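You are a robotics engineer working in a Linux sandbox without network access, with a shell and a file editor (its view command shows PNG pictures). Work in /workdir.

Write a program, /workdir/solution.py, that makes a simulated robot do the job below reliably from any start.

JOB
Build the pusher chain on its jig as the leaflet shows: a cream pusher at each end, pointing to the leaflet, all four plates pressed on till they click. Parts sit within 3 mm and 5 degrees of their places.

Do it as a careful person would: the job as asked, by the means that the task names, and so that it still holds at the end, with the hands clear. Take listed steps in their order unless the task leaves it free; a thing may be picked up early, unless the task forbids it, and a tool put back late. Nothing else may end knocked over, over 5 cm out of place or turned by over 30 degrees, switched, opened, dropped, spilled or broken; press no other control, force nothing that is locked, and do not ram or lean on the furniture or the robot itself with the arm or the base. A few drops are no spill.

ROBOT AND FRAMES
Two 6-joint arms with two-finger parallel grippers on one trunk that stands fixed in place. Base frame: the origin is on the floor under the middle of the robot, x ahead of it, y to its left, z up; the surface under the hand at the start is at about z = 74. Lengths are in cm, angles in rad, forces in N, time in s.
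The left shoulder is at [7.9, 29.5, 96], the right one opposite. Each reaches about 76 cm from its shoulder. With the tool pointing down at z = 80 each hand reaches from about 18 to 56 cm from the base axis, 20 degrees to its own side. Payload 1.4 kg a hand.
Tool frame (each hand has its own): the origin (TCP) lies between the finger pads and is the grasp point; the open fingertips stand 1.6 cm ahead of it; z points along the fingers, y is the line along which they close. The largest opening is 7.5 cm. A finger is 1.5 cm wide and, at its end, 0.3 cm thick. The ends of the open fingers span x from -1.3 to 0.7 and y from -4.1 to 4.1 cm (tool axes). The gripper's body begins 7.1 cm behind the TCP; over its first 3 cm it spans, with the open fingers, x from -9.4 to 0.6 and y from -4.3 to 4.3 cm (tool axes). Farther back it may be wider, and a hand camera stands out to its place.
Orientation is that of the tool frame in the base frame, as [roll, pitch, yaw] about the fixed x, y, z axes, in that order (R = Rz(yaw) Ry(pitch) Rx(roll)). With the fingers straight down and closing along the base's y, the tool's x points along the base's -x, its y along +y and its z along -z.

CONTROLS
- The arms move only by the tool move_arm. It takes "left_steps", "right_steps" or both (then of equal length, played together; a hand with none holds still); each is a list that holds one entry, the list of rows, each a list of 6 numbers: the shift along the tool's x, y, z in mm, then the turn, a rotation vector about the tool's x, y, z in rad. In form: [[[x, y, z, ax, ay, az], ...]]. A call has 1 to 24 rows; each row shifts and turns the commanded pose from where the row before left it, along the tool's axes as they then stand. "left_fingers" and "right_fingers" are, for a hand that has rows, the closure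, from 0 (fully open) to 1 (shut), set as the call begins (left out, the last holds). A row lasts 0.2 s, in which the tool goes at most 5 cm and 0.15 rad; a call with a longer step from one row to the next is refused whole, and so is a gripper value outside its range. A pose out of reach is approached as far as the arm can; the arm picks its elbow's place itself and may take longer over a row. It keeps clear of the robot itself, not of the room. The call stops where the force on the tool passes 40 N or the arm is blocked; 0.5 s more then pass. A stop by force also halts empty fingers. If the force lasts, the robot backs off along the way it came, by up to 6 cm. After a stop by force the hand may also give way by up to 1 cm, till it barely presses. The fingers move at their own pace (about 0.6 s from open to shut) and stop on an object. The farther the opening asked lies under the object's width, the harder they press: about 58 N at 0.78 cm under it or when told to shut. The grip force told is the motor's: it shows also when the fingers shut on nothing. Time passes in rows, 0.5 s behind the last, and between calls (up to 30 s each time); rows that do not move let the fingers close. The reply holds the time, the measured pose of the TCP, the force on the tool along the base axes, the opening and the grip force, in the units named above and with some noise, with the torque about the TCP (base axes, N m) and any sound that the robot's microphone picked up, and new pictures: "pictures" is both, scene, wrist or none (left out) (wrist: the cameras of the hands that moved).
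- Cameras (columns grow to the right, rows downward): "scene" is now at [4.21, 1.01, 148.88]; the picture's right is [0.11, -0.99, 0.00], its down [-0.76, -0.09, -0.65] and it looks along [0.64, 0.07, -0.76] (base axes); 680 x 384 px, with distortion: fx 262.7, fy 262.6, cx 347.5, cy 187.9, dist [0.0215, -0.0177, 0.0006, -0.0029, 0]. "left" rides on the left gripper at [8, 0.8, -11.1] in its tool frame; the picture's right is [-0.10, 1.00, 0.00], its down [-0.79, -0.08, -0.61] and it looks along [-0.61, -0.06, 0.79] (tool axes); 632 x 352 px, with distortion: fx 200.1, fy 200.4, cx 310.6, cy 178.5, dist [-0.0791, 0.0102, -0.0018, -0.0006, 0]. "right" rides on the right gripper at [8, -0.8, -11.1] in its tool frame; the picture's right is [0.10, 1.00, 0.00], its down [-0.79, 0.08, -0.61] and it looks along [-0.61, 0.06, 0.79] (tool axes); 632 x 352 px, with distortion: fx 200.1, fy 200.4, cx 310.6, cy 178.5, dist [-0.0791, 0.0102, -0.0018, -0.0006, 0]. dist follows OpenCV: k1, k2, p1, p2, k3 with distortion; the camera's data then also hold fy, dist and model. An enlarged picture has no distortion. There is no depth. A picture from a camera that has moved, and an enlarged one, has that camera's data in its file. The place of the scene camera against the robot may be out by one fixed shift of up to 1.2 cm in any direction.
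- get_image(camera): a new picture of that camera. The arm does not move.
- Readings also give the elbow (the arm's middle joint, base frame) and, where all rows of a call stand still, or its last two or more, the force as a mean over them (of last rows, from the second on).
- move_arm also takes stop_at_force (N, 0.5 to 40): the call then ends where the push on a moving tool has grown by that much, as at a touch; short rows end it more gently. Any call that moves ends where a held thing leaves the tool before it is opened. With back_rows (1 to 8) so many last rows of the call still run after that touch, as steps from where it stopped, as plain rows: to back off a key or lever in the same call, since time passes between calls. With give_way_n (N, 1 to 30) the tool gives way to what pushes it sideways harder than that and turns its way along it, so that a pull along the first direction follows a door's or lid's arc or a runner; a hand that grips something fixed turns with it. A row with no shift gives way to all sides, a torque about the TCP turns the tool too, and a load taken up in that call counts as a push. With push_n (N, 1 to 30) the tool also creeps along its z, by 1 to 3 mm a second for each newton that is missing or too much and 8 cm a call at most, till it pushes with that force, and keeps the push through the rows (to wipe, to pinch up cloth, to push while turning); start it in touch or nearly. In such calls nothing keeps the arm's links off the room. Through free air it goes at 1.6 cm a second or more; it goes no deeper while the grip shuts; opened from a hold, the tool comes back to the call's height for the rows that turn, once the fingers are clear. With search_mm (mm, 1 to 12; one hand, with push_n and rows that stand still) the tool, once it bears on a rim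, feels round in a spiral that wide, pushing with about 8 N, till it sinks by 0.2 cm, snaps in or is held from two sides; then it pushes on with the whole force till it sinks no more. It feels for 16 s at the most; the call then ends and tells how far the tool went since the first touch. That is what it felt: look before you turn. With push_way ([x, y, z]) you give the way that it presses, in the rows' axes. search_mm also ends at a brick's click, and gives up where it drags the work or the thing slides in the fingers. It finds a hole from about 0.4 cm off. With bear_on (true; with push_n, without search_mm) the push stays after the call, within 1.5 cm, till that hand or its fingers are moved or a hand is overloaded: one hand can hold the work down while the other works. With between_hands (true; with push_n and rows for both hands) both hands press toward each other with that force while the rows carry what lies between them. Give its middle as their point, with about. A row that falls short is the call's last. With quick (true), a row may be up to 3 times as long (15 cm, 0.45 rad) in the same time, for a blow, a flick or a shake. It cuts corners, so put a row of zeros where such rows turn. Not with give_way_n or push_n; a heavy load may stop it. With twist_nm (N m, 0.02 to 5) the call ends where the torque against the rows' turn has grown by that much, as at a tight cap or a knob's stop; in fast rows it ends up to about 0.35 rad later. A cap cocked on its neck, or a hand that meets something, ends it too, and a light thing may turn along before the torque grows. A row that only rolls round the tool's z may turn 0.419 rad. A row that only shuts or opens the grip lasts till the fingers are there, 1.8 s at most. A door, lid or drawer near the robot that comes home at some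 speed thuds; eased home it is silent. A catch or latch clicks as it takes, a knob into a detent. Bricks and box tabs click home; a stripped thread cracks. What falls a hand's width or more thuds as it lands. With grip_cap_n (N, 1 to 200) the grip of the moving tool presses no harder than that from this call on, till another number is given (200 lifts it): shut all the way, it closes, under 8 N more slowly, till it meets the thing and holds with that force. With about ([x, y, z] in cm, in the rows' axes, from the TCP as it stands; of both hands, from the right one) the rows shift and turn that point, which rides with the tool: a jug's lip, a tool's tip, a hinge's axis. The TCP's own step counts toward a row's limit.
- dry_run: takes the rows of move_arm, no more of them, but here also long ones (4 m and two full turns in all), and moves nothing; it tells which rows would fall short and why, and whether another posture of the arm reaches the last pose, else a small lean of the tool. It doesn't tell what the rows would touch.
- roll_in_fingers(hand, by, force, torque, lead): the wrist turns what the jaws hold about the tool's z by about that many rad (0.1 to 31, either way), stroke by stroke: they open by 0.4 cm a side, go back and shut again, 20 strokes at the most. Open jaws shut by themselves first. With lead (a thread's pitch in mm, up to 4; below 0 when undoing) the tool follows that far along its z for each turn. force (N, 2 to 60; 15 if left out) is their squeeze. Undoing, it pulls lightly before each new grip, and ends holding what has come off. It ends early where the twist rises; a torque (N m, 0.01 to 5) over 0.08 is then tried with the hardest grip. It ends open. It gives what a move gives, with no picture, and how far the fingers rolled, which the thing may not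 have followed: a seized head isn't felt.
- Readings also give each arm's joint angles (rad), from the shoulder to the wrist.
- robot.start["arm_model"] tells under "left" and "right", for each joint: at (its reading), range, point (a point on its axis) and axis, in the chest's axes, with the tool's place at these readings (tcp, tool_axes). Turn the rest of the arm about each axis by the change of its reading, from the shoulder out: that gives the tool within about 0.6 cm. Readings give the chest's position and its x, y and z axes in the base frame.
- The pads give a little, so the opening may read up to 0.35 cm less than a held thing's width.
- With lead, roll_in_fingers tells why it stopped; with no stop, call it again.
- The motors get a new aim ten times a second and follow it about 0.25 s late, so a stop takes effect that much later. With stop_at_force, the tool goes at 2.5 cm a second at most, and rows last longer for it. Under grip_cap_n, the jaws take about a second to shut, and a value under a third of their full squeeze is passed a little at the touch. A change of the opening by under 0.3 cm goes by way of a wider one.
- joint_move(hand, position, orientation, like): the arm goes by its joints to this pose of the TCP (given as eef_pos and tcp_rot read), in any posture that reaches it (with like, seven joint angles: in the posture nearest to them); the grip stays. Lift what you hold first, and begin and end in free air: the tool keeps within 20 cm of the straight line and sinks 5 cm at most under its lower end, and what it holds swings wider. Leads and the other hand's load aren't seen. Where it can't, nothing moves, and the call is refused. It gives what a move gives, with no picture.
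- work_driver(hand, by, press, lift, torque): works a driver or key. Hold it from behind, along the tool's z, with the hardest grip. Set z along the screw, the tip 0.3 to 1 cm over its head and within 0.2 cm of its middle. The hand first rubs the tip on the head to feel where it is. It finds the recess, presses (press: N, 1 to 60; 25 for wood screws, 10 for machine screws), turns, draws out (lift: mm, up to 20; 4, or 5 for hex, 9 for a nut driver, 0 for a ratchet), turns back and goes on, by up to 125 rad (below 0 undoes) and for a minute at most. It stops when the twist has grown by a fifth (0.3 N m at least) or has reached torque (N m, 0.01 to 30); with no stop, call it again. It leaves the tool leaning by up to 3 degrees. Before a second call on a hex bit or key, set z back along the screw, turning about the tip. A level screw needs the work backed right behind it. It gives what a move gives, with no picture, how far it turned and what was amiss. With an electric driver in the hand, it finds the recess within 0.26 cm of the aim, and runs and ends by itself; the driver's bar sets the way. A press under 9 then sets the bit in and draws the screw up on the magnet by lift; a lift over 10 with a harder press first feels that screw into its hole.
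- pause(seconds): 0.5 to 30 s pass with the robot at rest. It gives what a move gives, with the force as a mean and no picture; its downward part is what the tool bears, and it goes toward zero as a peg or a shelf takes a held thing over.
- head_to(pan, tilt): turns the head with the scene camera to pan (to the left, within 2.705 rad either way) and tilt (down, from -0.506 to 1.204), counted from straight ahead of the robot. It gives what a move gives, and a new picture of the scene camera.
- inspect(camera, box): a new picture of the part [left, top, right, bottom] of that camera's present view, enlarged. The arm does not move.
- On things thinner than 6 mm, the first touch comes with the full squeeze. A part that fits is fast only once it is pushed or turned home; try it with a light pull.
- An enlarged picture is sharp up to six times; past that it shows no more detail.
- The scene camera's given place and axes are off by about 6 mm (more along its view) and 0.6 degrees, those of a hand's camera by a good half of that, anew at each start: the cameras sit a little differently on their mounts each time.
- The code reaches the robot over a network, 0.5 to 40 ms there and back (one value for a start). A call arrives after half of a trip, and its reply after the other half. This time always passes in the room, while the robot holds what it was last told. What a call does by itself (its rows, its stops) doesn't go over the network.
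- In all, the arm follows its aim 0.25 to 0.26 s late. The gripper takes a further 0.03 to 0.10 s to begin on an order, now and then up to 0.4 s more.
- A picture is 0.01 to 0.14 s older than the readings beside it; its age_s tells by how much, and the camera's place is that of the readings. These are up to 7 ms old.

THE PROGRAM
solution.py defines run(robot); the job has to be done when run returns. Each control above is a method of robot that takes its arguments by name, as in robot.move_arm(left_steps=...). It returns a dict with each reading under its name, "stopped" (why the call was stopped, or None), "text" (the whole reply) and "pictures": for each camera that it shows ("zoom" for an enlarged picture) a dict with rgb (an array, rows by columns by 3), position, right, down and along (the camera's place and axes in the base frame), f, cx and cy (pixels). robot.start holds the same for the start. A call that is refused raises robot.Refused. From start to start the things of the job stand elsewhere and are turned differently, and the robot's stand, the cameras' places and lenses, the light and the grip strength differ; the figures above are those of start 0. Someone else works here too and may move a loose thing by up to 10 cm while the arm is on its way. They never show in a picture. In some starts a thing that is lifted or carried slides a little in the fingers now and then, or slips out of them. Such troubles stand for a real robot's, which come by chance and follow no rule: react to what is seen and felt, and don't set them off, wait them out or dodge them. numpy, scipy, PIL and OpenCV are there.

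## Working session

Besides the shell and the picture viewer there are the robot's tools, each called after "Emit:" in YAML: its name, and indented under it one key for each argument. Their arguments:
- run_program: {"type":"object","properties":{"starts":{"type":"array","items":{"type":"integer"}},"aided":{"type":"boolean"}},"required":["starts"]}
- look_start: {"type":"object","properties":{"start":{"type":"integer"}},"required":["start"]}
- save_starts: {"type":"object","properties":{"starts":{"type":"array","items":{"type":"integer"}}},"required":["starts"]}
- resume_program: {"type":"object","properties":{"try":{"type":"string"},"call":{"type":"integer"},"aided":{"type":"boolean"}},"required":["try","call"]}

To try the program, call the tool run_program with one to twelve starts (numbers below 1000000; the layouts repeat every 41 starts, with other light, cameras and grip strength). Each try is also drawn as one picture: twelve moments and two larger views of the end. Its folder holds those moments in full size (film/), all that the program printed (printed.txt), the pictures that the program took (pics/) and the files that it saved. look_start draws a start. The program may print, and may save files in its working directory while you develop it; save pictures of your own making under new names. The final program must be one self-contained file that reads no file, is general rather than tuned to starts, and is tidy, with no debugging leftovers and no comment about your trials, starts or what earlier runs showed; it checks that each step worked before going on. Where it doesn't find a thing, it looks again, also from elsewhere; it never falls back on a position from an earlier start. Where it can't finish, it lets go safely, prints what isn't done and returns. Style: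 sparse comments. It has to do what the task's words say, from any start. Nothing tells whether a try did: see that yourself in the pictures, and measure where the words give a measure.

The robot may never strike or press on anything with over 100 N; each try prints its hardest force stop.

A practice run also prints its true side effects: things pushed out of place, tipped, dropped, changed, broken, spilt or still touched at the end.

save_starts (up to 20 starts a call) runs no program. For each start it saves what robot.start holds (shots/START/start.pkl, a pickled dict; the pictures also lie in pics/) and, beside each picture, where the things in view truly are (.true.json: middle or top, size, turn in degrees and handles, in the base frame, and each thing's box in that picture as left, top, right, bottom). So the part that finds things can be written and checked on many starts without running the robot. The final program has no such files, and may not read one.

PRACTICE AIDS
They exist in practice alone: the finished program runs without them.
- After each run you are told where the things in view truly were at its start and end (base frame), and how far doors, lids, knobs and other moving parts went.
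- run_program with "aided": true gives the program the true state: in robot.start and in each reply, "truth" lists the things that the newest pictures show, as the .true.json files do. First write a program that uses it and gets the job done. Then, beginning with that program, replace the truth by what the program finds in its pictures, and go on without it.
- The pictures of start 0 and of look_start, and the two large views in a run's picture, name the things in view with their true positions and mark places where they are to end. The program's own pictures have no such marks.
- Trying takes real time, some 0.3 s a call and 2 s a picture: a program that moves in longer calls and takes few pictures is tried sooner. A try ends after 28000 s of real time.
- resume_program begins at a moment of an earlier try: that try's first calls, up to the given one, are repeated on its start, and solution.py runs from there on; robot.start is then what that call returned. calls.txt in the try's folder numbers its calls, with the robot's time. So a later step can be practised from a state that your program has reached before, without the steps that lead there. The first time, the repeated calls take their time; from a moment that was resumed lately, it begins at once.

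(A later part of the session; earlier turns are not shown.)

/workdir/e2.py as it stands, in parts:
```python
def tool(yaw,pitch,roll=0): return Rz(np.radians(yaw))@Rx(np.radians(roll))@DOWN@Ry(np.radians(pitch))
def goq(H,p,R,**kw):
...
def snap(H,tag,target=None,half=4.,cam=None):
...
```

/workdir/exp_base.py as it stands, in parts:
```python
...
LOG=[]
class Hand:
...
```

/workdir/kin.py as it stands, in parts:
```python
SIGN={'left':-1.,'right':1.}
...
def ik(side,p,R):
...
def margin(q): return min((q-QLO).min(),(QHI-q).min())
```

View /workdir/tmp/a.png

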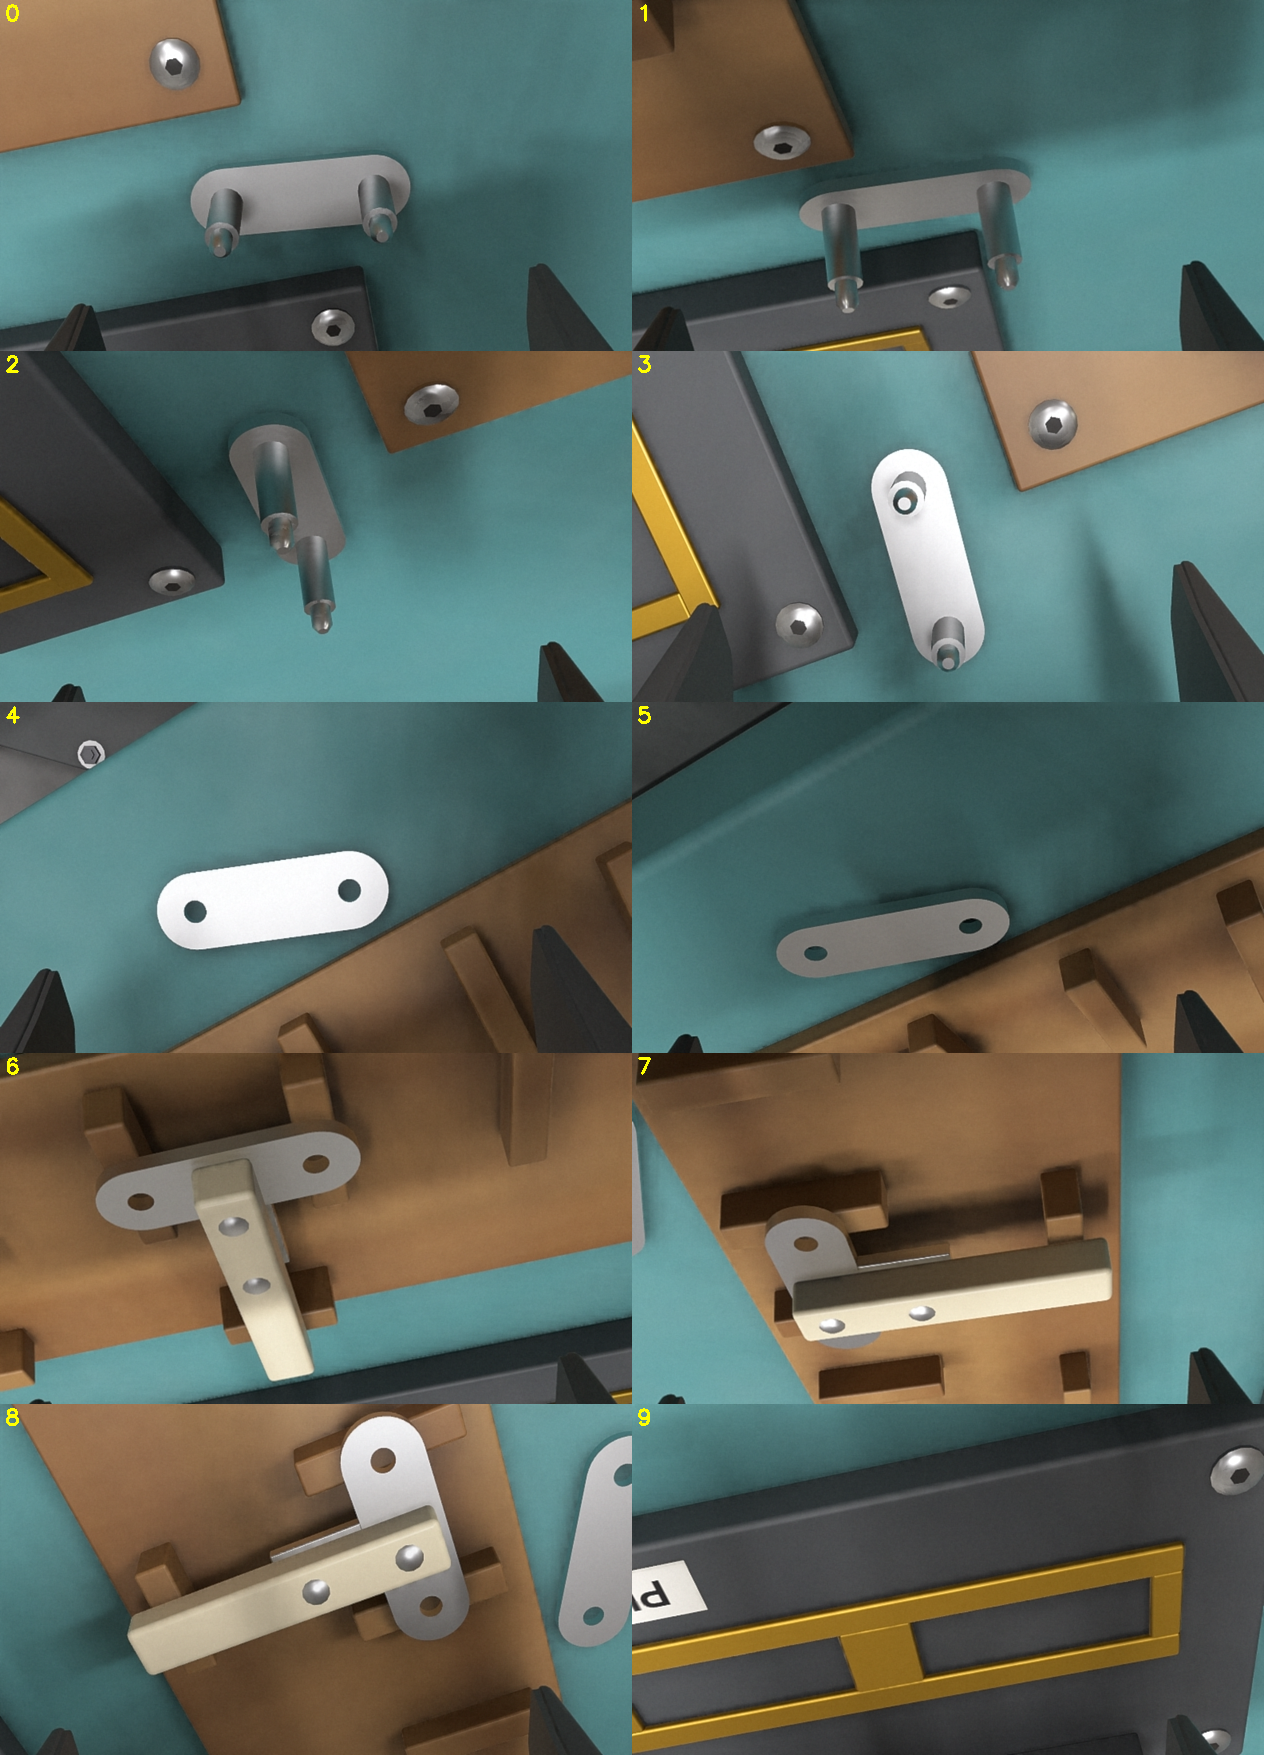

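View /workdir/tmp/b.png

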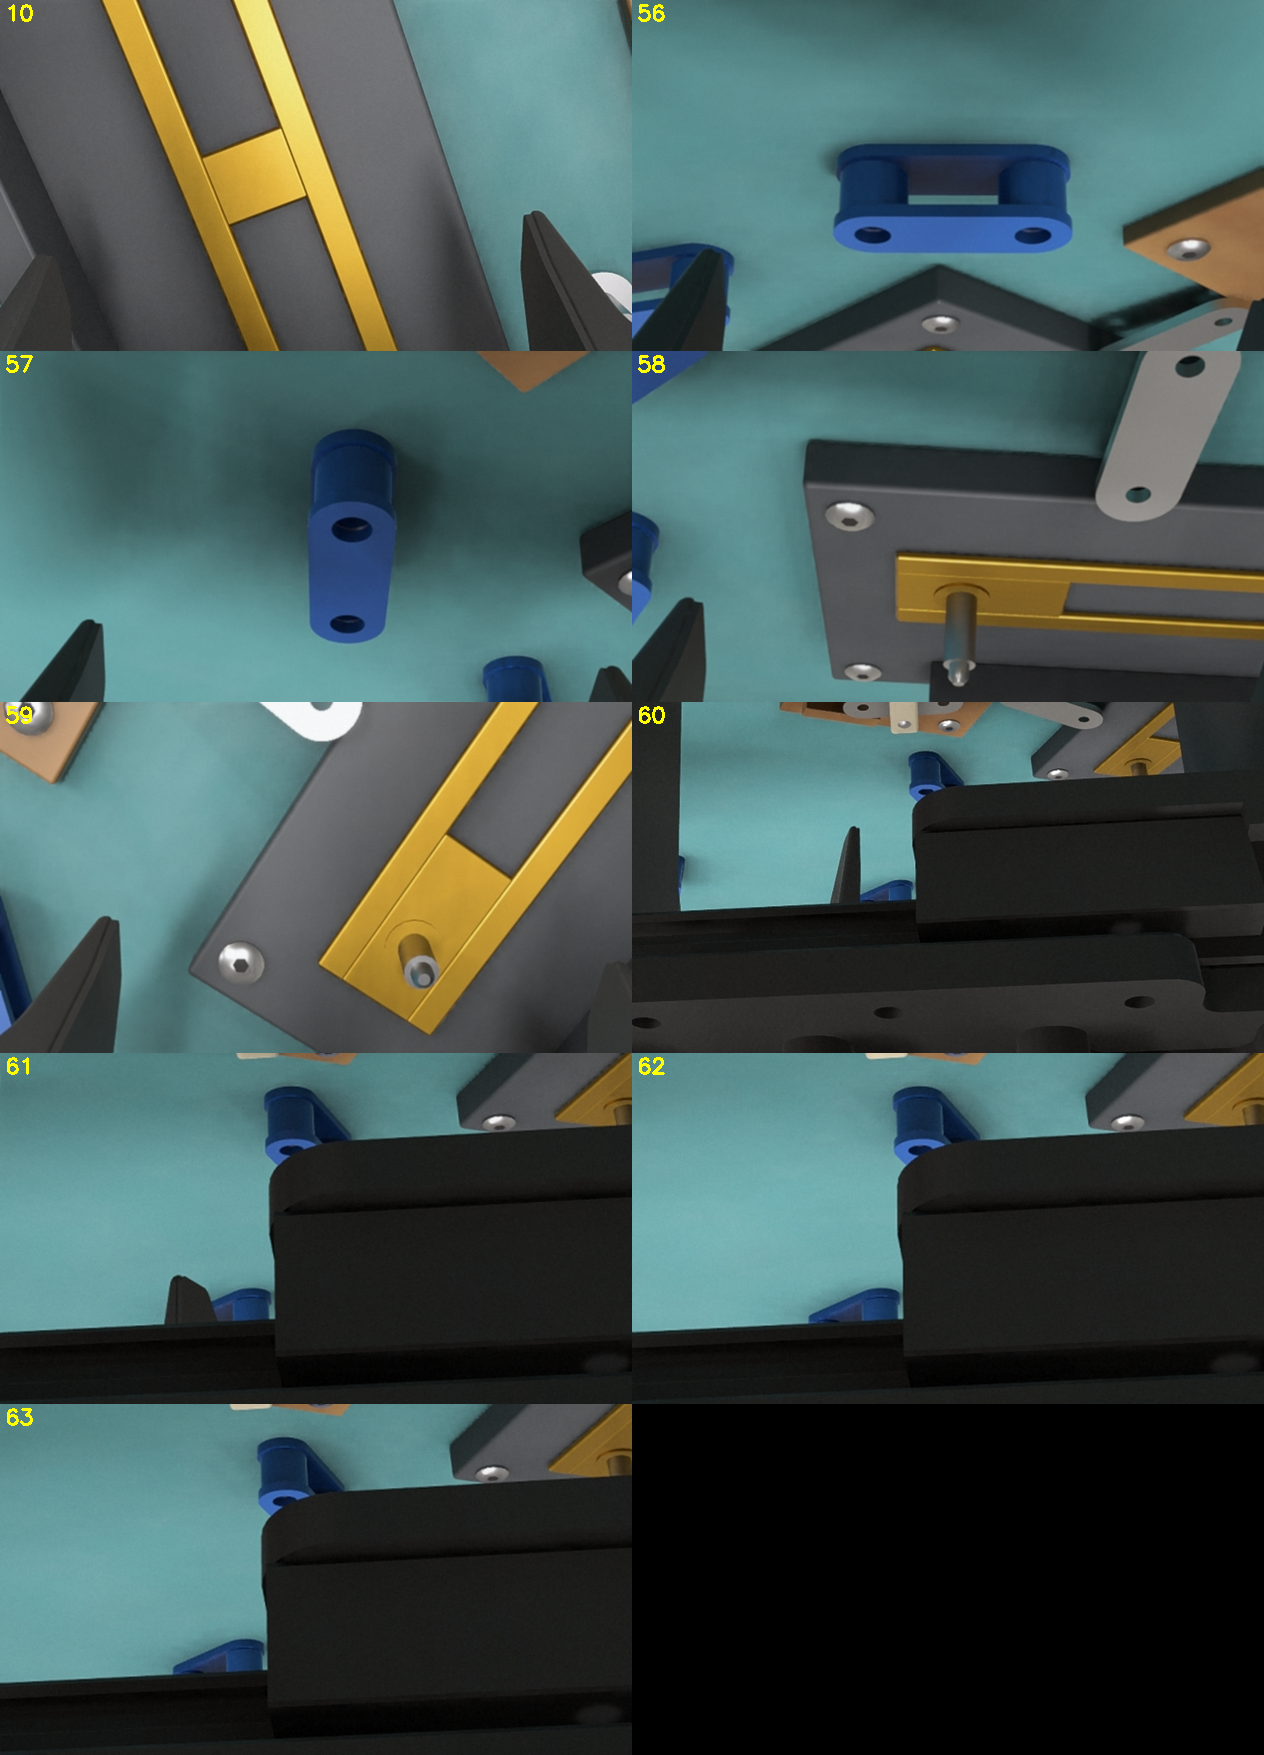

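```bash
cd /workdir
cat > t2.py <<'E'
import json,cv2,numpy as np
def load(f):
    d=json.load(open(f+'.json'));d={k:np.array(v) if isinstance(v,list) else v for k,v in d.items()};d['bgr']=cv2.imread(f+'.png');return d
P=load('runs/003_start0/pics/006_zoom')
def bp(u,v,z,P=P):
    d=P['along']+P['right']*(u-P['cx'])/P['f']+P['down']*(v-P['cy'])/P['f'];return P['position']+d*(z-P['position'][2])/d[2]
A=load('runs/003_start0/pics/007_zoom');B=load('runs/003_start0/pics/008_zoom');C=load('runs/003_start0/pics/009_zoom');D=load('runs/003_start0/pics/010_zoom')
np.set_printoptions(precision=2,suppress=True)
print('holes pusher',bp(364,611-385,75.9,C),bp(459,621-385,75.9,C),'plate',bp(282,717-385,74.3,C),bp(368,762-385,74.3,C))
a=bp(184,137,75.5,A);b=bp(171,200,75.5,A);c=bp(1175-680,199,75.5,B);d=bp(1179-680,266,75.5,B)
ex=(c+d-a-b);ex/=np.linalg.norm(ex);ey=np.cross([0,0,1],ex);print(np.degrees(np.arctan2(ex[1],ex[0])))
p1=bp(194,152,75.5,A);p2=bp(1075-680,243,75.5,B);o=(p1+p2)/2;print(o)
def J(n,u,v,z,P):
    if P is B or P is D:u-=680
    if P is C or P is D:v-=385
    w=bp(u,v,z,P)-o;print(n,round(w@ex,2),round(w@ey,2))
for n,u,v,z,P in [('fr',184,137,75.5,A),('fr',171,200,75.5,A),('fr',1175,199,75.5,B),('fr',1179,266,75.5,B),('pk',194,152,75.5,A),('pk',188,187,75.5,A),('pk',320,162,75.5,A),('pk',357,165,75.5,A),('pk',485,175,75.5,A),('pk',522,179,75.5,A),('pk',779,180,75.5,B),('pk',907,191,75.5,B),('pk',946,194,75.5,B),('pk',1075,205,75.5,B),('pk',1076,243,75.5,B),
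 ('base',158,49,75.2,A),('base',113,247,75.2,A),('base',1213,114,75.2,B),('base',1231,325,75.2,B),('scr',176,64,75.3,A),('scr',139,229,75.3,A),('scr',1192,128,75.3,B),('scr',1207,302,75.3,B),
 ('railfoot',214,85,75.2,A),('railfoot',1148,141,75.2,B),('railtop',217,34,77.6,A),('railtop',212,49,77.6,A),('railtop',1157,91,77.6,B),('pin',1137,232,75.5,B),('lab',411,236,75.2,A),('lab',407,265,75.2,A),('lab',927,259,75.2,B),('lab',926,288,75.2,B),
 ('rack',137,440,74.6,C),('rack',91,662,74.6,C),('rack',1187,515,74.6,D),('rack',1204,750,74.6,D),('rscr',160,466,74.7,C),('rscr',1159,537,74.7,D),
 ('rib',154,550,75.6,C),('rib',173,552,75.6,C),('rib',136,635,75.6,C),('rib',250,560,75.6,C),('rib',359,571,75.6,C),('rib',458,581,75.6,C),('rib',566,591,75.6,C),('rib',922,601,75.6,D),('rib',1032,700,75.6,D),('rib',1135,623,75.6,D),('rib',1157,624,75.6,D),('rib',1161,712,75.6,D),
 ('rest',393,470,75.9,C),('rest',462,478,75.9,C),('rest',595,489,75.9,C),('rest',665,495,75.9,C),('rest',593,506,75.9,C)]:J(n,u,v,z,P)
E
python3 t2.py
```

```text
holes pusher [36.33  5.94 75.9 ] [36.35  2.33 75.9 ] plate [32.56  8.58 74.3 ] [31.25  5.18 74.3 ]
-89.30419660339628
[52.23  2.04 75.5 ]
fr -14.07 1.69
fr -14.07 -1.61
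fr 17.84 1.71
fr 17.79 -1.63
pk -13.5 0.94
pk -13.45 -0.88
pk -7.96 0.99
pk -6.34 0.99
pk -0.76 1.04
pk 0.85 1.0
pk 0.87 0.95
pk 6.39 0.95
pk 8.06 0.96
pk 13.56 0.97
pk 13.54 -0.94
base -16.14 6.58
base -16.16 -3.99
base 19.88 6.62
base 19.81 -4.06
scr -15.15 5.75
scr -15.21 -3.06
scr 18.87 5.68
scr 18.88 -3.13
railfoot -13.27 4.83
railfoot 16.92 4.85
railtop -13.13 5.89
railtop -13.22 5.04
railtop 16.92 5.83
pin 16.13 -0.13
lab -3.67 -2.17
lab -3.69 -3.6
lab 7.32 -2.18
lab 7.3 -3.59
rack -14.23 -8.92
rack -14.23 -18.35
rack 17.8 -9.01
rack 17.79 -18.44
rscr -13.07 -10.03
rscr 16.62 -10.13
rib -12.5 -14.07
rib -11.75 -14.08
rib -12.56 -17.54
rib -8.73 -14.1
rib -4.49 -14.13
rib -0.66 -14.14
rib 3.48 -14.13
rib 7.3 -14.16
rib 11.39 -17.61
rib 15.32 -14.22
rib 16.14 -14.17
rib 16.09 -17.58
rest -3.61 -9.88
rest -0.85 -9.95
rest 4.4 -9.89
rest 7.16 -9.87
rest 4.36 -10.63
```

```bash
cd /workdir
python3 - <<'E'
s=open('/workdir/e2.py').read()
open('/workdir/exp_lib.py','w').write(s[:s.index('def run')])
E
cat > e3.py <<'E'
def proj(P,X):
    v=np.atleast_2d(X)-P['position'];c=np.stack([v@P['right'],v@P['down'],v@P['along']],1)
    n=c[:,:2]/c[:,2:];r2=(n*n).sum(1,keepdims=True);n=n*(1+P['dist'][0]*r2+P['dist'][1]*r2*r2);return n*P['f']+[P['cx'],P['cy']]
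def run(robot):
    L=Hand(robot,'left');R=Hand(robot,'right');rng=np.random.default_rng(1)
    def park(H):
        s=-SIGN[H.side];goq(H,[13.5,50*s,96],tool(70*s,-15))
    park(L);park(R)
    r=robot.head_to(pan=0.,tilt=1.05);P=r['pictures']['scene'];truth=r['truth']
    hsv=cv2.cvtColor(P['rgb'],cv2.COLOR_RGB2HSV);m=(hsv[...,0]>=17)&(hsv[...,0]<35)&(hsv[...,1]>120)
    m[:,:200]=0;m[:,480:]=0;m[:110]=0
    v,u=np.nonzero(m);d=P['along']+P['right']*(np.median(u)-P['cx'])/P['f']+P['down']*(np.median(v)-P['cy'])/P['f'];c=P['position']+d*(75.5-P['position'][2])/d[2]
    print(c)
    tiles=[]
    for x0,x1,y0,y1 in [(c[0]-8,c[0]+13,c[1]-4,c[1]+28),(c[0]-8,c[0]+13,c[1]-28,c[1]+4),(c[0]-25,c[0]-5,c[1]-4,c[1]+28),(c[0]-25,c[0]-5,c[1]-28,c[1]+4),(18,46,10,56),(42,72,5,56),(18,46,-52,-8),(42,72,-52,-3)]:
        uv=proj(P,np.array([[x,y,75] for x in(x0,x1) for y in(y0,y1)]))
        b=[*uv.min(0),*uv.max(0)];tiles.append(robot.inspect(camera='scene',box=[int(x) for x in b])['pictures']['zoom'])
    for H in (L,R):
        s=-SIGN[H.side]
        goq(H,[30,32*s,88],tool(0,0),fingers=0.)
        H.robot.move_arm(**{H.side+'_steps':[[[0.]*6]*2]})
        for f in (0.,0.7):
            goq(H,[30,32*s,88],tool(0,0),fingers=f);snap(H,'finger',H.p+H.R@[0,0,0.],7 if f==0 else 4)
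        goq(H,H.cp,H.cR,fingers=0.)
        for k in range(10):
            while True:
                p=rng.uniform([c[0]-16,-6,83],[c[0]+3,24,92]);p[1]=p[1]*s+c[1];T=tool(s*rng.uniform(-110,95),rng.uniform(-25,20),rng.uniform(-8,8))
                cp=p+T@[8,0,-11.1];v=c-[4,0,0]-cp
                if margin(ik(H.side,p,T))>0.03 and v@(T@[-.61,0,.79])/np.linalg.norm(v)>0.87:break
            goq(H,p,T);snap(H,'cal')
        for t in truth:
            if t['name']=='leaflet':continue
            ce=np.array(t['centre'])
            if (ce[1]>0)!=(s>0):continue
            for rep in range(2 if 'plate' in t['name'] else 1):
              for it in range(300):
                yaw=t['yaw']+rng.choice([0,180])+(90 if t['name']=='pusher plate' else 0)+rng.normal()*it/5
                T=tool(yaw,rng.uniform(-15-it/8,15));p=ce+T@[0,0,-5.5-rep*2]
                if margin(ik(H.side,p,T))>0.03 and p[2]>79.5:
                    goq(H,p,T,fingers=0.5);snap(H,t['name'],ce,8);LOG[-1]['truth']=t;break
            goq(H,H.cp+[0,0,0],H.cR)
        park(H)
    pickle.dump(dict(scene=P,tiles=tiles,truth=truth,log=LOG),open('log.pkl','wb'))
E
cat exp_base.py kin.py exp_lib.py e3.py > solution.py
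```

```text
(no output)
```

Emit:
run_program:
  starts: [0,1]
  aided: true

```text
start 0: the program ran to its end; ended at 222 s after 145 calls; force stops 0; side effects: none; picture: runs/007_start0/film.png
truly, at the start (base frame, cm): pin link middle [31.7, 25.1, 75.4], turned 135.0 degrees; inner link middle [47.7, -40.1, 74.9], turned 69.0 degrees; pin link middle [46.0, 16.8, 75.4], turned 84.0 degrees; inner link middle [44.2, -21.2, 74.9], turned -47.0 degrees; pin link middle [38.1, 37.5, 75.4], turned -14.0 degrees; inner link middle [54.1, -23.8, 74.9], turned 153.0 degrees; pin link middle [62.4, 34.4, 75.4], turned -69.0 degrees; inner link middle [32.9, -39.9, 74.9], turned -83.0 degrees; pusher plate middle [39.3, 4.0, 76.3], turned -90.0 degrees; plain plate middle [32.1, 6.8, 74.2], turned 69.0 degrees; plain plate middle [45.8, -10.8, 75.1], turned 177.0 degrees; pusher plate middle [37.5, -8.5, 76.2], turned 21.0 degrees
truly, at the end (base frame, cm): pin link middle [31.7, 25.1, 75.4], turned 135.0 degrees; inner link middle [47.7, -40.1, 74.9], turned 69.0 degrees; pin link middle [46.0, 16.8, 75.4], turned 84.0 degrees; inner link middle [44.2, -21.2, 74.9], turned -47.0 degrees; pin link middle [38.1, 37.5, 75.4], turned -14.0 degrees; inner link middle [54.1, -23.8, 74.9], turned 153.0 degrees; pin link middle [62.4, 34.4, 75.4], turned -69.0 degrees; inner link middle [32.9, -39.9, 74.9], turned -83.0 degrees; pusher plate middle [39.3, 4.0, 76.3], turned -90.0 degrees; plain plate middle [32.1, 6.8, 74.2], turned 69.0 degrees; plain plate middle [45.8, -10.8, 75.1], turned 177.0 degrees; pusher plate middle [37.5, -8.5, 76.2], turned 21.0 degrees
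[52.296 -0.059 75.5  ]

start 1: the program ran to its end; ended at 199 s after 140 calls; force stops 0; side effects: none; picture: runs/007_start1/film.png
truly, at the start (base frame, cm): pin link middle [30.5, 27.5, 75.4], turned -104.0 degrees; inner link middle [51.0, -34.7, 74.9], turned -44.0 degrees; pin link middle [55.3, 29.2, 75.4], turned 170.0 degrees; inner link middle [45.4, -25.3, 74.9], turned 156.0 degrees; pin link middle [34.3, 43.2, 75.4], turned 80.0 degrees; inner link middle [47.7, -19.2, 74.9], turned 28.0 degrees; pin link middle [46.4, 43.0, 75.4], turned 45.0 degrees; inner link middle [39.1, -13.6, 74.9], turned -66.0 degrees; pusher plate middle [31.5, 8.9, 75.3], turned 91.0 degrees; plain plate middle [29.4, 14.2, 75.3], turned 178.0 degrees; plain plate middle [31.1, -18.1, 74.2], turned 75.0 degrees; pusher plate middle [33.6, 0.2, 76.1], turned 18.0 degrees
truly, at the end (base frame, cm): pin link middle [30.5, 27.5, 75.4], turned -104.0 degrees; inner link middle [51.0, -34.7, 74.9], turned -44.0 degrees; pin link middle [55.3, 29.2, 75.4], turned 170.0 degrees; inner link middle [45.4, -25.3, 74.9], turned 156.0 degrees; pin link middle [34.3, 43.2, 75.4], turned 80.0 degrees; inner link middle [47.7, -19.2, 74.9], turned 28.0 degrees; pin link middle [46.4, 43.0, 75.4], turned 45.0 degrees; inner link middle [39.1, -13.6, 74.9], turned -66.0 degrees; pusher plate middle [31.5, 8.9, 75.3], turned 91.0 degrees; plain plate middle [29.4, 14.2, 75.3], turned 178.0 degrees; plain plate middle [31.1, -18.1, 74.2], turned 75.0 degrees; pusher plate middle [33.6, 0.2, 76.1], turned 18.0 degrees
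[46.783  5.753 75.5  ]
```

```bash
cd /workdir; ls runs; du -sh runs; df -h /workdir
```

```text
002_start1
003_start0
004_start0
005_start0
006_start0
007_start0
007_start1
242M	runs
Filesystem      Size  Used Avail Use% Mounted on
/dev/vda        252G  1.7G   80G   2% /
```

Emit:
run_program:
  starts: [2,4,5,6,7,10,11,13,15,16,17,18]
  aided: true

```text
start 2: the program ran to its end; ended at 191 s after 137 calls; force stops 0; side effects: none; picture: runs/008_start2/film.png
truly, at the start (base frame, cm): pin link middle [35.6, 33.9, 75.4], turned -106.0 degrees; inner link middle [52.1, -34.2, 74.9], turned 73.0 degrees; pin link middle [54.9, 35.8, 75.4], turned 143.0 degrees; inner link middle [41.1, -23.9, 74.9], turned -124.0 degrees; pin link middle [65.7, 11.1, 75.4], turned 177.0 degrees; inner link middle [41.3, -35.4, 74.9], turned -178.0 degrees; pin link middle [42.4, 47.5, 75.4], turned 48.0 degrees; inner link middle [52.5, -18.2, 74.9], turned 1.0 degrees; pusher plate middle [30.7, 5.8, 74.8], turned 33.0 degrees; plain plate middle [39.4, 22.3, 74.2], turned 0.0 degrees; plain plate middle [52.7, -4.8, 75.6], turned 37.0 degrees; pusher plate middle [35.8, -4.8, 76.3], turned -32.0 degrees
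truly, at the end (base frame, cm): pin link middle [35.6, 33.9, 75.4], turned -106.0 degrees; inner link middle [52.1, -34.2, 74.9], turned 73.0 degrees; pin link middle [54.9, 35.8, 75.4], turned 143.0 degrees; inner link middle [41.1, -23.9, 74.9], turned -124.0 degrees; pin link middle [65.7, 11.1, 75.4], turned 177.0 degrees; inner link middle [41.3, -35.4, 74.9], turned -178.0 degrees; pin link middle [42.4, 47.5, 75.4], turned 48.0 degrees; inner link middle [52.5, -18.2, 74.9], turned 1.0 degrees; pusher plate middle [30.7, 5.8, 74.8], turned 33.0 degrees; plain plate middle [39.4, 22.3, 74.2], turned 0.0 degrees; plain plate middle [52.7, -4.8, 75.6], turned 37.0 degrees; pusher plate middle [35.8, -4.8, 76.3], turned -32.0 degrees
[51.135  6.797 75.5  ]

start 4: the program ran to its end; ended at 217 s after 144 calls; force stops 0; side effects: none; picture: runs/008_start4/film.png
truly, at the start (base frame, cm): pin link middle [48.3, 23.0, 75.4], turned -57.0 degrees; inner link middle [42.8, -29.4, 74.9], turned 149.0 degrees; pin link middle [27.7, 30.2, 75.4], turned -40.0 degrees; inner link middle [26.2, -14.0, 74.9], turned 5.0 degrees; pin link middle [41.0, 29.6, 75.4], turned -179.0 degrees; inner link middle [46.8, -44.2, 74.9], turned -147.0 degrees; pin link middle [36.0, 14.3, 75.4], turned -146.0 degrees; inner link middle [49.6, -35.6, 74.9], turned 81.0 degrees; pusher plate middle [34.9, -0.5, 75.6], turned -166.0 degrees; plain plate middle [25.3, 12.2, 74.2], turned -99.0 degrees; plain plate middle [34.4, -17.0, 75.3], turned 141.0 degrees; pusher plate middle [27.5, -12.5, 76.1], turned -172.0 degrees
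truly, at the end (base frame, cm): pin link middle [48.3, 23.0, 75.4], turned -57.0 degrees; inner link middle [42.8, -29.4, 74.9], turned 149.0 degrees; pin link middle [27.7, 30.2, 75.4], turned -40.0 degrees; inner link middle [26.2, -14.0, 74.9], turned 5.0 degrees; pin link middle [41.0, 29.6, 75.4], turned -179.0 degrees; inner link middle [46.8, -44.2, 74.9], turned -147.0 degrees; pin link middle [36.0, 14.3, 75.4], turned -146.0 degrees; inner link middle [49.6, -35.6, 74.9], turned 81.0 degrees; pusher plate middle [34.9, -0.5, 75.6], turned -166.0 degrees; plain plate middle [25.1, 3.3, 74.2], turned -103.0 degrees; plain plate middle [34.4, -17.0, 75.3], turned 141.0 degrees; pusher plate middle [27.5, -12.5, 76.1], turned -172.0 degrees
[49.278 -5.131 75.5  ]

start 5: the program ran to its end; ended at 216 s after 141 calls; force stops 0; side effects: none; picture: runs/008_start5/film.png
truly, at the start (base frame, cm): pin link middle [26.2, 23.9, 75.4], turned 94.0 degrees; inner link middle [34.7, -34.4, 74.9], turned -43.0 degrees; pin link middle [22.1, 21.2, 75.4], turned -87.0 degrees; inner link middle [31.7, -18.7, 74.9], turned 12.0 degrees; pin link middle [32.8, 41.1, 75.4], turned -84.0 degrees; inner link middle [23.9, -39.1, 74.9], turned 108.0 degrees; pin link middle [38.1, 48.8, 75.4], turned 166.0 degrees; inner link middle [29.0, -26.3, 74.9], turned 49.0 degrees; pusher plate middle [42.5, 5.6, 76.1], turned -71.0 degrees; plain plate middle [43.9, 18.6, 75.6], turned -138.0 degrees; plain plate middle [44.3, -10.3, 75.6], turned 98.0 degrees; pusher plate middle [32.2, -2.2, 75.3], turned -75.0 degrees
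truly, at the end (base frame, cm): pin link middle [26.2, 23.9, 75.4], turned 94.0 degrees; inner link middle [34.7, -34.4, 74.9], turned -43.0 degrees; pin link middle [22.1, 21.2, 75.4], turned -87.0 degrees; inner link middle [31.7, -18.7, 74.9], turned 12.0 degrees; pin link middle [32.8, 41.1, 75.4], turned -84.0 degrees; inner link middle [23.9, -39.1, 74.9], turned 108.0 degrees; pin link middle [38.1, 48.8, 75.4], turned 166.0 degrees; inner link middle [29.0, -26.3, 74.9], turned 49.0 degrees; pusher plate middle [42.5, 5.6, 76.1], turned -71.0 degrees; plain plate middle [43.9, 18.6, 75.6], turned -138.0 degrees; plain plate middle [45.9, -2.4, 75.4], turned 82.0 degrees; pusher plate middle [32.2, -2.2, 75.3], turned -75.0 degrees
[41.023  6.479 75.5  ]

start 6: the program ran to its end; ended at 184 s after 133 calls; force stops 0; side effects: none; picture: runs/008_start6/film.png
truly, at the start (base frame, cm): pin link middle [37.7, 40.8, 75.4], turned 11.0 degrees; inner link middle [37.0, -0.4, 74.9], turned 67.0 degrees; pin link middle [55.6, 36.1, 75.4], turned -145.0 degrees; inner link middle [68.4, -5.6, 74.9], turned -169.0 degrees; pin link middle [41.8, 23.3, 75.4], turned -111.0 degrees; inner link middle [46.2, -38.4, 74.9], turned 162.0 degrees; pin link middle [54.1, 24.6, 75.4], turned 13.0 degrees; inner link middle [67.5, -43.3, 74.9], turned 176.0 degrees; pusher plate middle [56.3, 4.3, 76.1], turned 154.0 degrees; plain plate middle [47.4, 8.3, 74.8], turned -8.0 degrees; plain plate middle [50.8, -18.0, 74.8], turned -174.0 degrees; pusher plate middle [50.4, -12.3, 74.8], turned -176.0 degrees
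truly, at the end (base frame, cm): pin link middle [37.7, 40.8, 75.4], turned 11.0 degrees; inner link middle [37.0, -0.4, 74.9], turned 67.0 degrees; pin link middle [55.6, 36.1, 75.4], turned -145.0 degrees; inner link middle [68.4, -5.6, 74.9], turned -169.0 degrees; pin link middle [46.0, 28.9, 75.4], turned -113.0 degrees; inner link middle [46.2, -38.4, 74.9], turned 162.0 degrees; pin link middle [54.1, 24.6, 75.4], turned 13.0 degrees; inner link middle [67.5, -43.3, 74.9], turned 176.0 degrees; pusher plate middle [56.3, 4.3, 76.1], turned 154.0 degrees; plain plate middle [47.4, 8.3, 74.8], turned -8.0 degrees; plain plate middle [50.8, -18.0, 74.8], turned -174.0 degrees; pusher plate middle [50.4, -12.3, 74.8], turned -176.0 degrees
[56.193 -2.277 75.5  ]

start 7: the program ran to its end; ended at 222 s after 145 calls; force stops 0; side effects: none; picture: runs/008_start7/film.png
truly, at the start (base frame, cm): pin link middle [30.1, 22.5, 75.4], turned -16.0 degrees; inner link middle [40.3, -27.6, 74.9], turned 132.0 degrees; pin link middle [32.2, 43.6, 75.4], turned 159.0 degrees; inner link middle [28.8, -29.1, 74.9], turned 164.0 degrees; pin link middle [39.3, 29.4, 75.4], turned -163.0 degrees; inner link middle [47.4, -37.6, 74.9], turned 127.0 degrees; pin link middle [24.6, 16.5, 75.4], turned 87.0 degrees; inner link middle [35.2, -20.5, 74.9], turned -70.0 degrees; pusher plate middle [33.4, 2.1, 75.3], turned 110.0 degrees; plain plate middle [43.1, 3.7, 75.6], turned 117.0 degrees; plain plate middle [26.1, -18.6, 75.8], turned 58.0 degrees; pusher plate middle [41.1, -11.4, 76.1], turned -147.0 degrees; leaflet middle [62.1, -3.0, 87.3], turned -94.0 degrees
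truly, at the end (base frame, cm): pin link middle [30.1, 22.5, 75.4], turned -16.0 degrees; inner link middle [40.3, -27.6, 74.9], turned 132.0 degrees; pin link middle [32.2, 43.6, 75.4], turned 159.0 degrees; inner link middle [28.8, -29.1, 74.9], turned 164.0 degrees; pin link middle [39.3, 29.4, 75.4], turned -163.0 degrees; inner link middle [47.4, -37.6, 74.9], turned 127.0 degrees; pin link middle [24.6, 16.5, 75.4], turned 87.0 degrees; inner link middle [35.2, -20.5, 74.9], turned -70.0 degrees; pusher plate middle [33.4, 2.1, 75.3], turned 110.0 degrees; plain plate middle [43.1, 3.7, 75.6], turned 117.0 degrees; plain plate middle [26.1, -18.6, 75.8], turned 58.0 degrees; pusher plate middle [41.1, -11.4, 76.1], turned -147.0 degrees
[42.852 -5.809 75.5  ]

start 10: the program ran to its end; ended at 200 s after 140 calls; force stops 0; side effects: none; picture: runs/008_start10/film.png
truly, at the start (base frame, cm): pin link middle [45.5, 31.1, 75.4], turned 25.0 degrees; inner link middle [46.2, -28.6, 74.9], turned 74.0 degrees; pin link middle [34.8, 23.3, 75.4], turned 52.0 degrees; inner link middle [38.2, -19.1, 74.9], turned -111.0 degrees; pin link middle [50.7, 38.6, 75.4], turned -80.0 degrees; inner link middle [45.4, -35.8, 74.9], turned 42.0 degrees; pin link middle [43.1, 38.1, 75.4], turned -45.0 degrees; inner link middle [55.6, -27.9, 74.9], turned -67.0 degrees; pusher plate middle [40.1, 11.2, 75.7], turned 118.0 degrees; plain plate middle [47.8, 12.7, 74.8], turned -90.0 degrees; plain plate middle [44.5, -8.9, 74.6], turned 170.0 degrees; pusher plate middle [35.2, -3.4, 75.5], turned 73.0 degrees
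truly, at the end (base frame, cm): pin link middle [45.5, 31.1, 75.4], turned 25.0 degrees; inner link middle [46.2, -28.6, 74.9], turned 74.0 degrees; pin link middle [34.8, 23.3, 75.4], turned 52.0 degrees; inner link middle [38.2, -19.1, 74.9], turned -111.0 degrees; pin link middle [50.7, 38.6, 75.4], turned -80.0 degrees; inner link middle [45.4, -35.8, 74.9], turned 42.0 degrees; pin link middle [48.8, 45.8, 75.4], turned -45.0 degrees; inner link middle [55.6, -27.9, 74.9], turned -67.0 degrees; pusher plate middle [40.1, 11.2, 75.7], turned 118.0 degrees; plain plate middle [47.8, 12.7, 74.8], turned -90.0 degrees; plain plate middle [44.5, -8.9, 74.6], turned 170.0 degrees; pusher plate middle [35.2, -3.4, 75.5], turned 73.0 degrees
[51.994  4.162 75.5  ]

start 11: the program ran to its end; ended at 199 s after 140 calls; force stops 0; side effects: none; picture: runs/008_start11/film.png
truly, at the start (base frame, cm): pin link middle [36.2, 19.2, 75.4], turned -145.0 degrees; inner link middle [38.5, -22.8, 74.9], turned 98.0 degrees; pin link middle [37.9, 35.9, 75.4], turned -146.0 degrees; inner link middle [38.7, -14.4, 74.9], turned 158.0 degrees; pin link middle [64.0, 44.7, 75.4], turned 82.0 degrees; inner link middle [50.3, -20.4, 74.9], turned 40.0 degrees; pin link middle [46.4, 52.7, 75.4], turned 95.0 degrees; inner link middle [51.0, -13.6, 74.9], turned 61.0 degrees; pusher plate middle [55.0, 21.0, 75.9], turned -36.0 degrees; plain plate middle [41.0, 26.4, 75.0], turned -115.0 degrees; plain plate middle [48.0, -6.4, 74.6], turned -180.0 degrees; pusher plate middle [54.6, 10.3, 75.9], turned -155.0 degrees
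truly, at the end (base frame, cm): pin link middle [36.2, 19.2, 75.4], turned -145.0 degrees; inner link middle [38.5, -22.8, 74.9], turned 98.0 degrees; pin link middle [45.5, 37.9, 75.4], turned -155.0 degrees; inner link middle [38.7, -14.4, 74.9], turned 158.0 degrees; pin link middle [64.0, 44.7, 75.4], turned 82.0 degrees; inner link middle [50.3, -20.4, 74.9], turned 40.0 degrees; pin link middle [46.4, 52.7, 75.4], turned 95.0 degrees; inner link middle [51.0, -13.6, 74.9], turned 61.0 degrees; pusher plate middle [55.0, 21.0, 75.9], turned -36.0 degrees; plain plate middle [41.0, 26.4, 75.0], turned -115.0 degrees; plain plate middle [48.0, -6.4, 74.6], turned -180.0 degrees; pusher plate middle [54.6, 10.3, 75.9], turned -155.0 degrees
[56.375 10.511 75.5  ]

start 13: the program ran to its end; ended at 222 s after 144 calls; force stops 0; side effects: none; picture: runs/008_start13/film.png
truly, at the start (base frame, cm): pin link middle [49.5, 21.6, 75.4], turned 34.0 degrees; inner link middle [48.1, -34.4, 74.9], turned 79.0 degrees; pin link middle [37.6, 23.8, 75.4], turned 73.0 degrees; inner link middle [37.5, -5.6, 74.9], turned -77.0 degrees; pin link middle [60.4, 46.5, 75.4], turned -46.0 degrees; inner link middle [54.3, -23.6, 74.9], turned -6.0 degrees; pin link middle [51.4, 37.8, 75.4], turned -157.0 degrees; inner link middle [47.1, -45.1, 74.9], turned 75.0 degrees; pusher plate middle [57.2, 10.2, 76.1], turned -17.0 degrees; plain plate middle [42.4, 5.8, 75.8], turned -76.0 degrees; plain plate middle [47.1, -16.5, 74.6], turned 163.0 degrees; pusher plate middle [46.2, -7.7, 75.3], turned 36.0 degrees
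truly, at the end (base frame, cm): pin link middle [49.5, 21.6, 75.4], turned 34.0 degrees; inner link middle [48.1, -34.4, 74.9], turned 79.0 degrees; pin link middle [37.6, 23.8, 75.4], turned 73.0 degrees; inner link middle [37.5, -5.6, 74.9], turned -77.0 degrees; pin link middle [60.4, 46.5, 75.4], turned -46.0 degrees; inner link middle [54.3, -23.6, 74.9], turned -6.0 degrees; pin link middle [51.4, 37.8, 75.4], turned -157.0 degrees; inner link middle [47.1, -45.1, 74.9], turned 75.0 degrees; pusher plate middle [57.2, 10.2, 76.1], turned -17.0 degrees; plain plate middle [42.4, 5.8, 75.8], turned -76.0 degrees; plain plate middle [47.1, -16.5, 74.6], turned 163.0 degrees; pusher plate middle [46.2, -7.7, 75.3], turned 36.0 degrees
[57.762 -6.71  75.5  ]

start 15: the program ran to its end; ended at 215 s after 141 calls; force stops 0; side effects: none; picture: runs/008_start15/film.png
truly, at the start (base frame, cm): pin link middle [43.2, 23.7, 75.4], turned 111.0 degrees; inner link middle [47.9, -35.9, 74.9], turned 61.0 degrees; pin link middle [38.1, 34.7, 75.4], turned -163.0 degrees; inner link middle [56.0, -24.7, 74.9], turned -161.0 degrees; pin link middle [46.4, 13.7, 75.4], turned 32.0 degrees; inner link middle [46.8, -28.4, 74.9], turned -42.0 degrees; pin link middle [31.2, 8.0, 75.4], turned -169.0 degrees; inner link middle [38.4, -46.7, 74.9], turned -34.0 degrees; pusher plate middle [50.0, 3.3, 76.0], turned 23.0 degrees; plain plate middle [39.4, 13.3, 74.5], turned -90.0 degrees; plain plate middle [45.2, -16.7, 74.5], turned -140.0 degrees; pusher plate middle [46.7, -10.3, 75.0], turned -167.0 degrees; leaflet middle [75.4, -5.0, 87.3], turned -85.0 degrees
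truly, at the end (base frame, cm): pin link middle [43.2, 23.7, 75.4], turned 111.0 degrees; inner link middle [47.9, -35.9, 74.9], turned 61.0 degrees; pin link middle [38.1, 34.7, 75.4], turned -163.0 degrees; inner link middle [56.0, -24.7, 74.9], turned -161.0 degrees; pin link middle [46.4, 13.7, 75.4], turned 32.0 degrees; inner link middle [46.8, -28.4, 74.9], turned -42.0 degrees; pin link middle [31.2, 8.0, 75.4], turned -169.0 degrees; inner link middle [38.4, -46.7, 74.9], turned -34.0 degrees; pusher plate middle [50.0, 3.3, 76.0], turned 23.0 degrees; plain plate middle [39.4, 13.3, 74.5], turned -90.0 degrees; plain plate middle [45.2, -16.7, 74.5], turned -140.0 degrees; pusher plate middle [46.7, -10.3, 75.0], turned -167.0 degrees
[52.41  -6.701 75.5  ]

start 16: the program ran to its end; ended at 211 s after 140 calls; force stops 0; side effects: none; picture: runs/008_start16/film.png
truly, at the start (base frame, cm): pin link middle [36.8, 36.6, 75.4], turned 25.0 degrees; inner link middle [28.2, -22.7, 74.9], turned -113.0 degrees; pin link middle [41.9, 50.4, 75.4], turned 48.0 degrees; inner link middle [59.4, -34.4, 74.9], turned 32.0 degrees; pin link middle [36.7, 29.5, 75.4], turned 18.0 degrees; inner link middle [57.8, -17.1, 74.9], turned -4.0 degrees; pin link middle [50.7, 45.9, 75.4], turned 52.0 degrees; inner link middle [40.9, -25.1, 74.9], turned -101.0 degrees; pusher plate middle [41.1, 15.5, 75.4], turned -46.0 degrees; plain plate middle [29.5, 19.1, 75.6], turned 141.0 degrees; plain plate middle [37.1, -11.4, 74.6], turned -6.0 degrees; pusher plate middle [27.6, 1.5, 75.2], turned 9.0 degrees; leaflet middle [69.1, 16.8, 87.3], turned -82.0 degrees
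truly, at the end (base frame, cm): pin link middle [36.8, 36.6, 75.4], turned 25.0 degrees; inner link middle [28.2, -22.7, 74.9], turned -113.0 degrees; pin link middle [41.9, 50.4, 75.4], turned 48.0 degrees; inner link middle [59.4, -34.4, 74.9], turned 32.0 degrees; pin link middle [36.7, 29.5, 75.4], turned 18.0 degrees; inner link middle [57.8, -17.1, 74.9], turned -4.0 degrees; pin link middle [56.5, 43.6, 75.4], turned 100.0 degrees; inner link middle [40.9, -25.1, 74.9], turned -101.0 degrees; pusher plate middle [41.1, 15.5, 75.4], turned -46.0 degrees; plain plate middle [29.5, 19.1, 75.6], turned 141.0 degrees; plain plate middle [37.1, -11.4, 74.6], turned -6.0 degrees; pusher plate middle [27.6, 1.5, 75.2], turned 9.0 degrees
[46.672  5.735 75.5  ]

start 17: the program ran to its end; ended at 213 s after 141 calls; force stops 0; side effects: none; picture: runs/008_start17/film.png
truly, at the start (base frame, cm): pin link middle [37.4, 48.5, 75.4], turned -118.0 degrees; inner link middle [47.4, -27.4, 74.9], turned -83.0 degrees; pin link middle [30.1, 28.8, 75.4], turned -23.0 degrees; inner link middle [34.8, -16.5, 74.9], turned 60.0 degrees; pin link middle [21.7, 27.0, 75.4], turned 174.0 degrees; inner link middle [50.7, -19.6, 74.9], turned -104.0 degrees; pin link middle [39.1, 40.8, 75.4], turned -60.0 degrees; inner link middle [35.3, -22.3, 74.9], turned -171.0 degrees; pusher plate middle [29.3, 9.0, 76.3], turned -90.0 degrees; plain plate middle [28.8, 16.9, 75.3], turned -90.0 degrees; plain plate middle [44.8, 1.8, 75.5], turned -77.0 degrees; pusher plate middle [29.5, -2.2, 75.8], turned -92.0 degrees
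truly, at the end (base frame, cm): pin link middle [37.4, 48.5, 75.4], turned -118.0 degrees; inner link middle [47.4, -27.4, 74.9], turned -83.0 degrees; pin link middle [30.1, 28.8, 75.4], turned -23.0 degrees; inner link middle [34.8, -16.5, 74.9], turned 60.0 degrees; pin link middle [21.7, 27.0, 75.4], turned 174.0 degrees; inner link middle [50.7, -19.6, 74.9], turned -104.0 degrees; pin link middle [39.1, 40.8, 75.4], turned -60.0 degrees; inner link middle [35.3, -22.3, 74.9], turned -171.0 degrees; pusher plate middle [29.3, 9.0, 76.3], turned -90.0 degrees; plain plate middle [28.8, 16.9, 75.3], turned -90.0 degrees; plain plate middle [44.8, 1.8, 75.5], turned -77.0 degrees; pusher plate middle [29.5, -2.2, 75.8], turned -92.0 degrees
[42.253  0.191 75.5  ]
STOP t: 81.9
left_eef_pos: [22.93, 27.42, 81.03]
left_tcp_rot: [-3.138, 0.22, 2.957]
left_wrist_force: [1.9, 0.5, -1.0]
left_moment: [-0.01, 0.0, -0.04]
left_finger_gap: 3.8
left_grip_force: 0.1
left_joint angles: [0.15, -0.187, 0.0, 2.71, 0.398, 1.56, -0.035]
left_elbow: [3.1, 30.39, 121.91]
left hand out of reach, approached as far as the arm can: row 5 (row 5: the arm would meet the robot's body; short by 0.9 cm and 0.035 rad)
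right_eef_pos: [13.37, -49.8, 95.96]
right_tcp_rot: [-3.138, 0.257, 1.925]
right_wrist_force: [0.4, -1.0, 1.1]
right_moment: [0.01, 0.04, 0.02]
right_finger_gap: 7.49
right_grip_force: 0.1
right_joint angles: [-1.211, -0.304, 0.0, 2.15, 1.04, 1.576, 0.005]
right_elbow: [3.89, -24.51, 121.21]
left joints allow a turn about the tool's z of: [1.396, -1.745]
chest position: [-0.02, 0.01, 96.0]
chest axes: [[1.0, 0.0, 0.0], [0.0, 1.0, 0.0], [0.0, 0.0, 1.0]]
head pan, tilt: [0.002, 1.051]

start 18: the program ran to its end; ended at 174 s after 132 calls; force stops 0; side effects: none; picture: runs/008_start18/film.png
truly, at the start (base frame, cm): pin link middle [35.0, 25.5, 75.4], turned -172.0 degrees; inner link middle [68.2, -47.8, 74.9], turned -153.0 degrees; pin link middle [45.9, 16.9, 75.4], turned -160.0 degrees; inner link middle [43.0, -35.3, 74.9], turned -19.0 degrees; pin link middle [54.2, 32.7, 75.4], turned 148.0 degrees; inner link middle [34.7, -47.8, 74.9], turned -142.0 degrees; pin link middle [36.3, 14.1, 75.4], turned 69.0 degrees; inner link middle [56.9, -31.4, 74.9], turned 179.0 degrees; pusher plate middle [49.7, -1.5, 75.9], turned -99.0 degrees; plain plate middle [54.0, 5.8, 75.6], turned -170.0 degrees; plain plate middle [51.7, -16.7, 75.7], turned 135.0 degrees; pusher plate middle [49.5, -13.5, 75.9], turned -103.0 degrees
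truly, at the end (base frame, cm): pin link middle [35.0, 25.5, 75.4], turned -172.0 degrees; inner link middle [68.2, -47.8, 74.9], turned -153.0 degrees; pin link middle [45.9, 16.9, 75.4], turned -160.0 degrees; inner link middle [43.0, -35.3, 74.9], turned -19.0 degrees; pin link middle [54.2, 32.7, 75.4], turned 148.0 degrees; inner link middle [34.7, -47.8, 74.9], turned -142.0 degrees; pin link middle [36.3, 14.1, 75.4], turned 69.0 degrees; inner link middle [56.9, -31.4, 74.9], turned 179.0 degrees; pusher plate middle [49.7, -1.5, 75.9], turned -99.0 degrees; plain plate middle [54.0, 5.8, 75.6], turned -170.0 degrees; plain plate middle [51.7, -16.7, 75.7], turned 135.0 degrees; pusher plate middle [49.5, -13.5, 75.9], turned -103.0 degrees
[53.642 -4.127 75.5  ]
```

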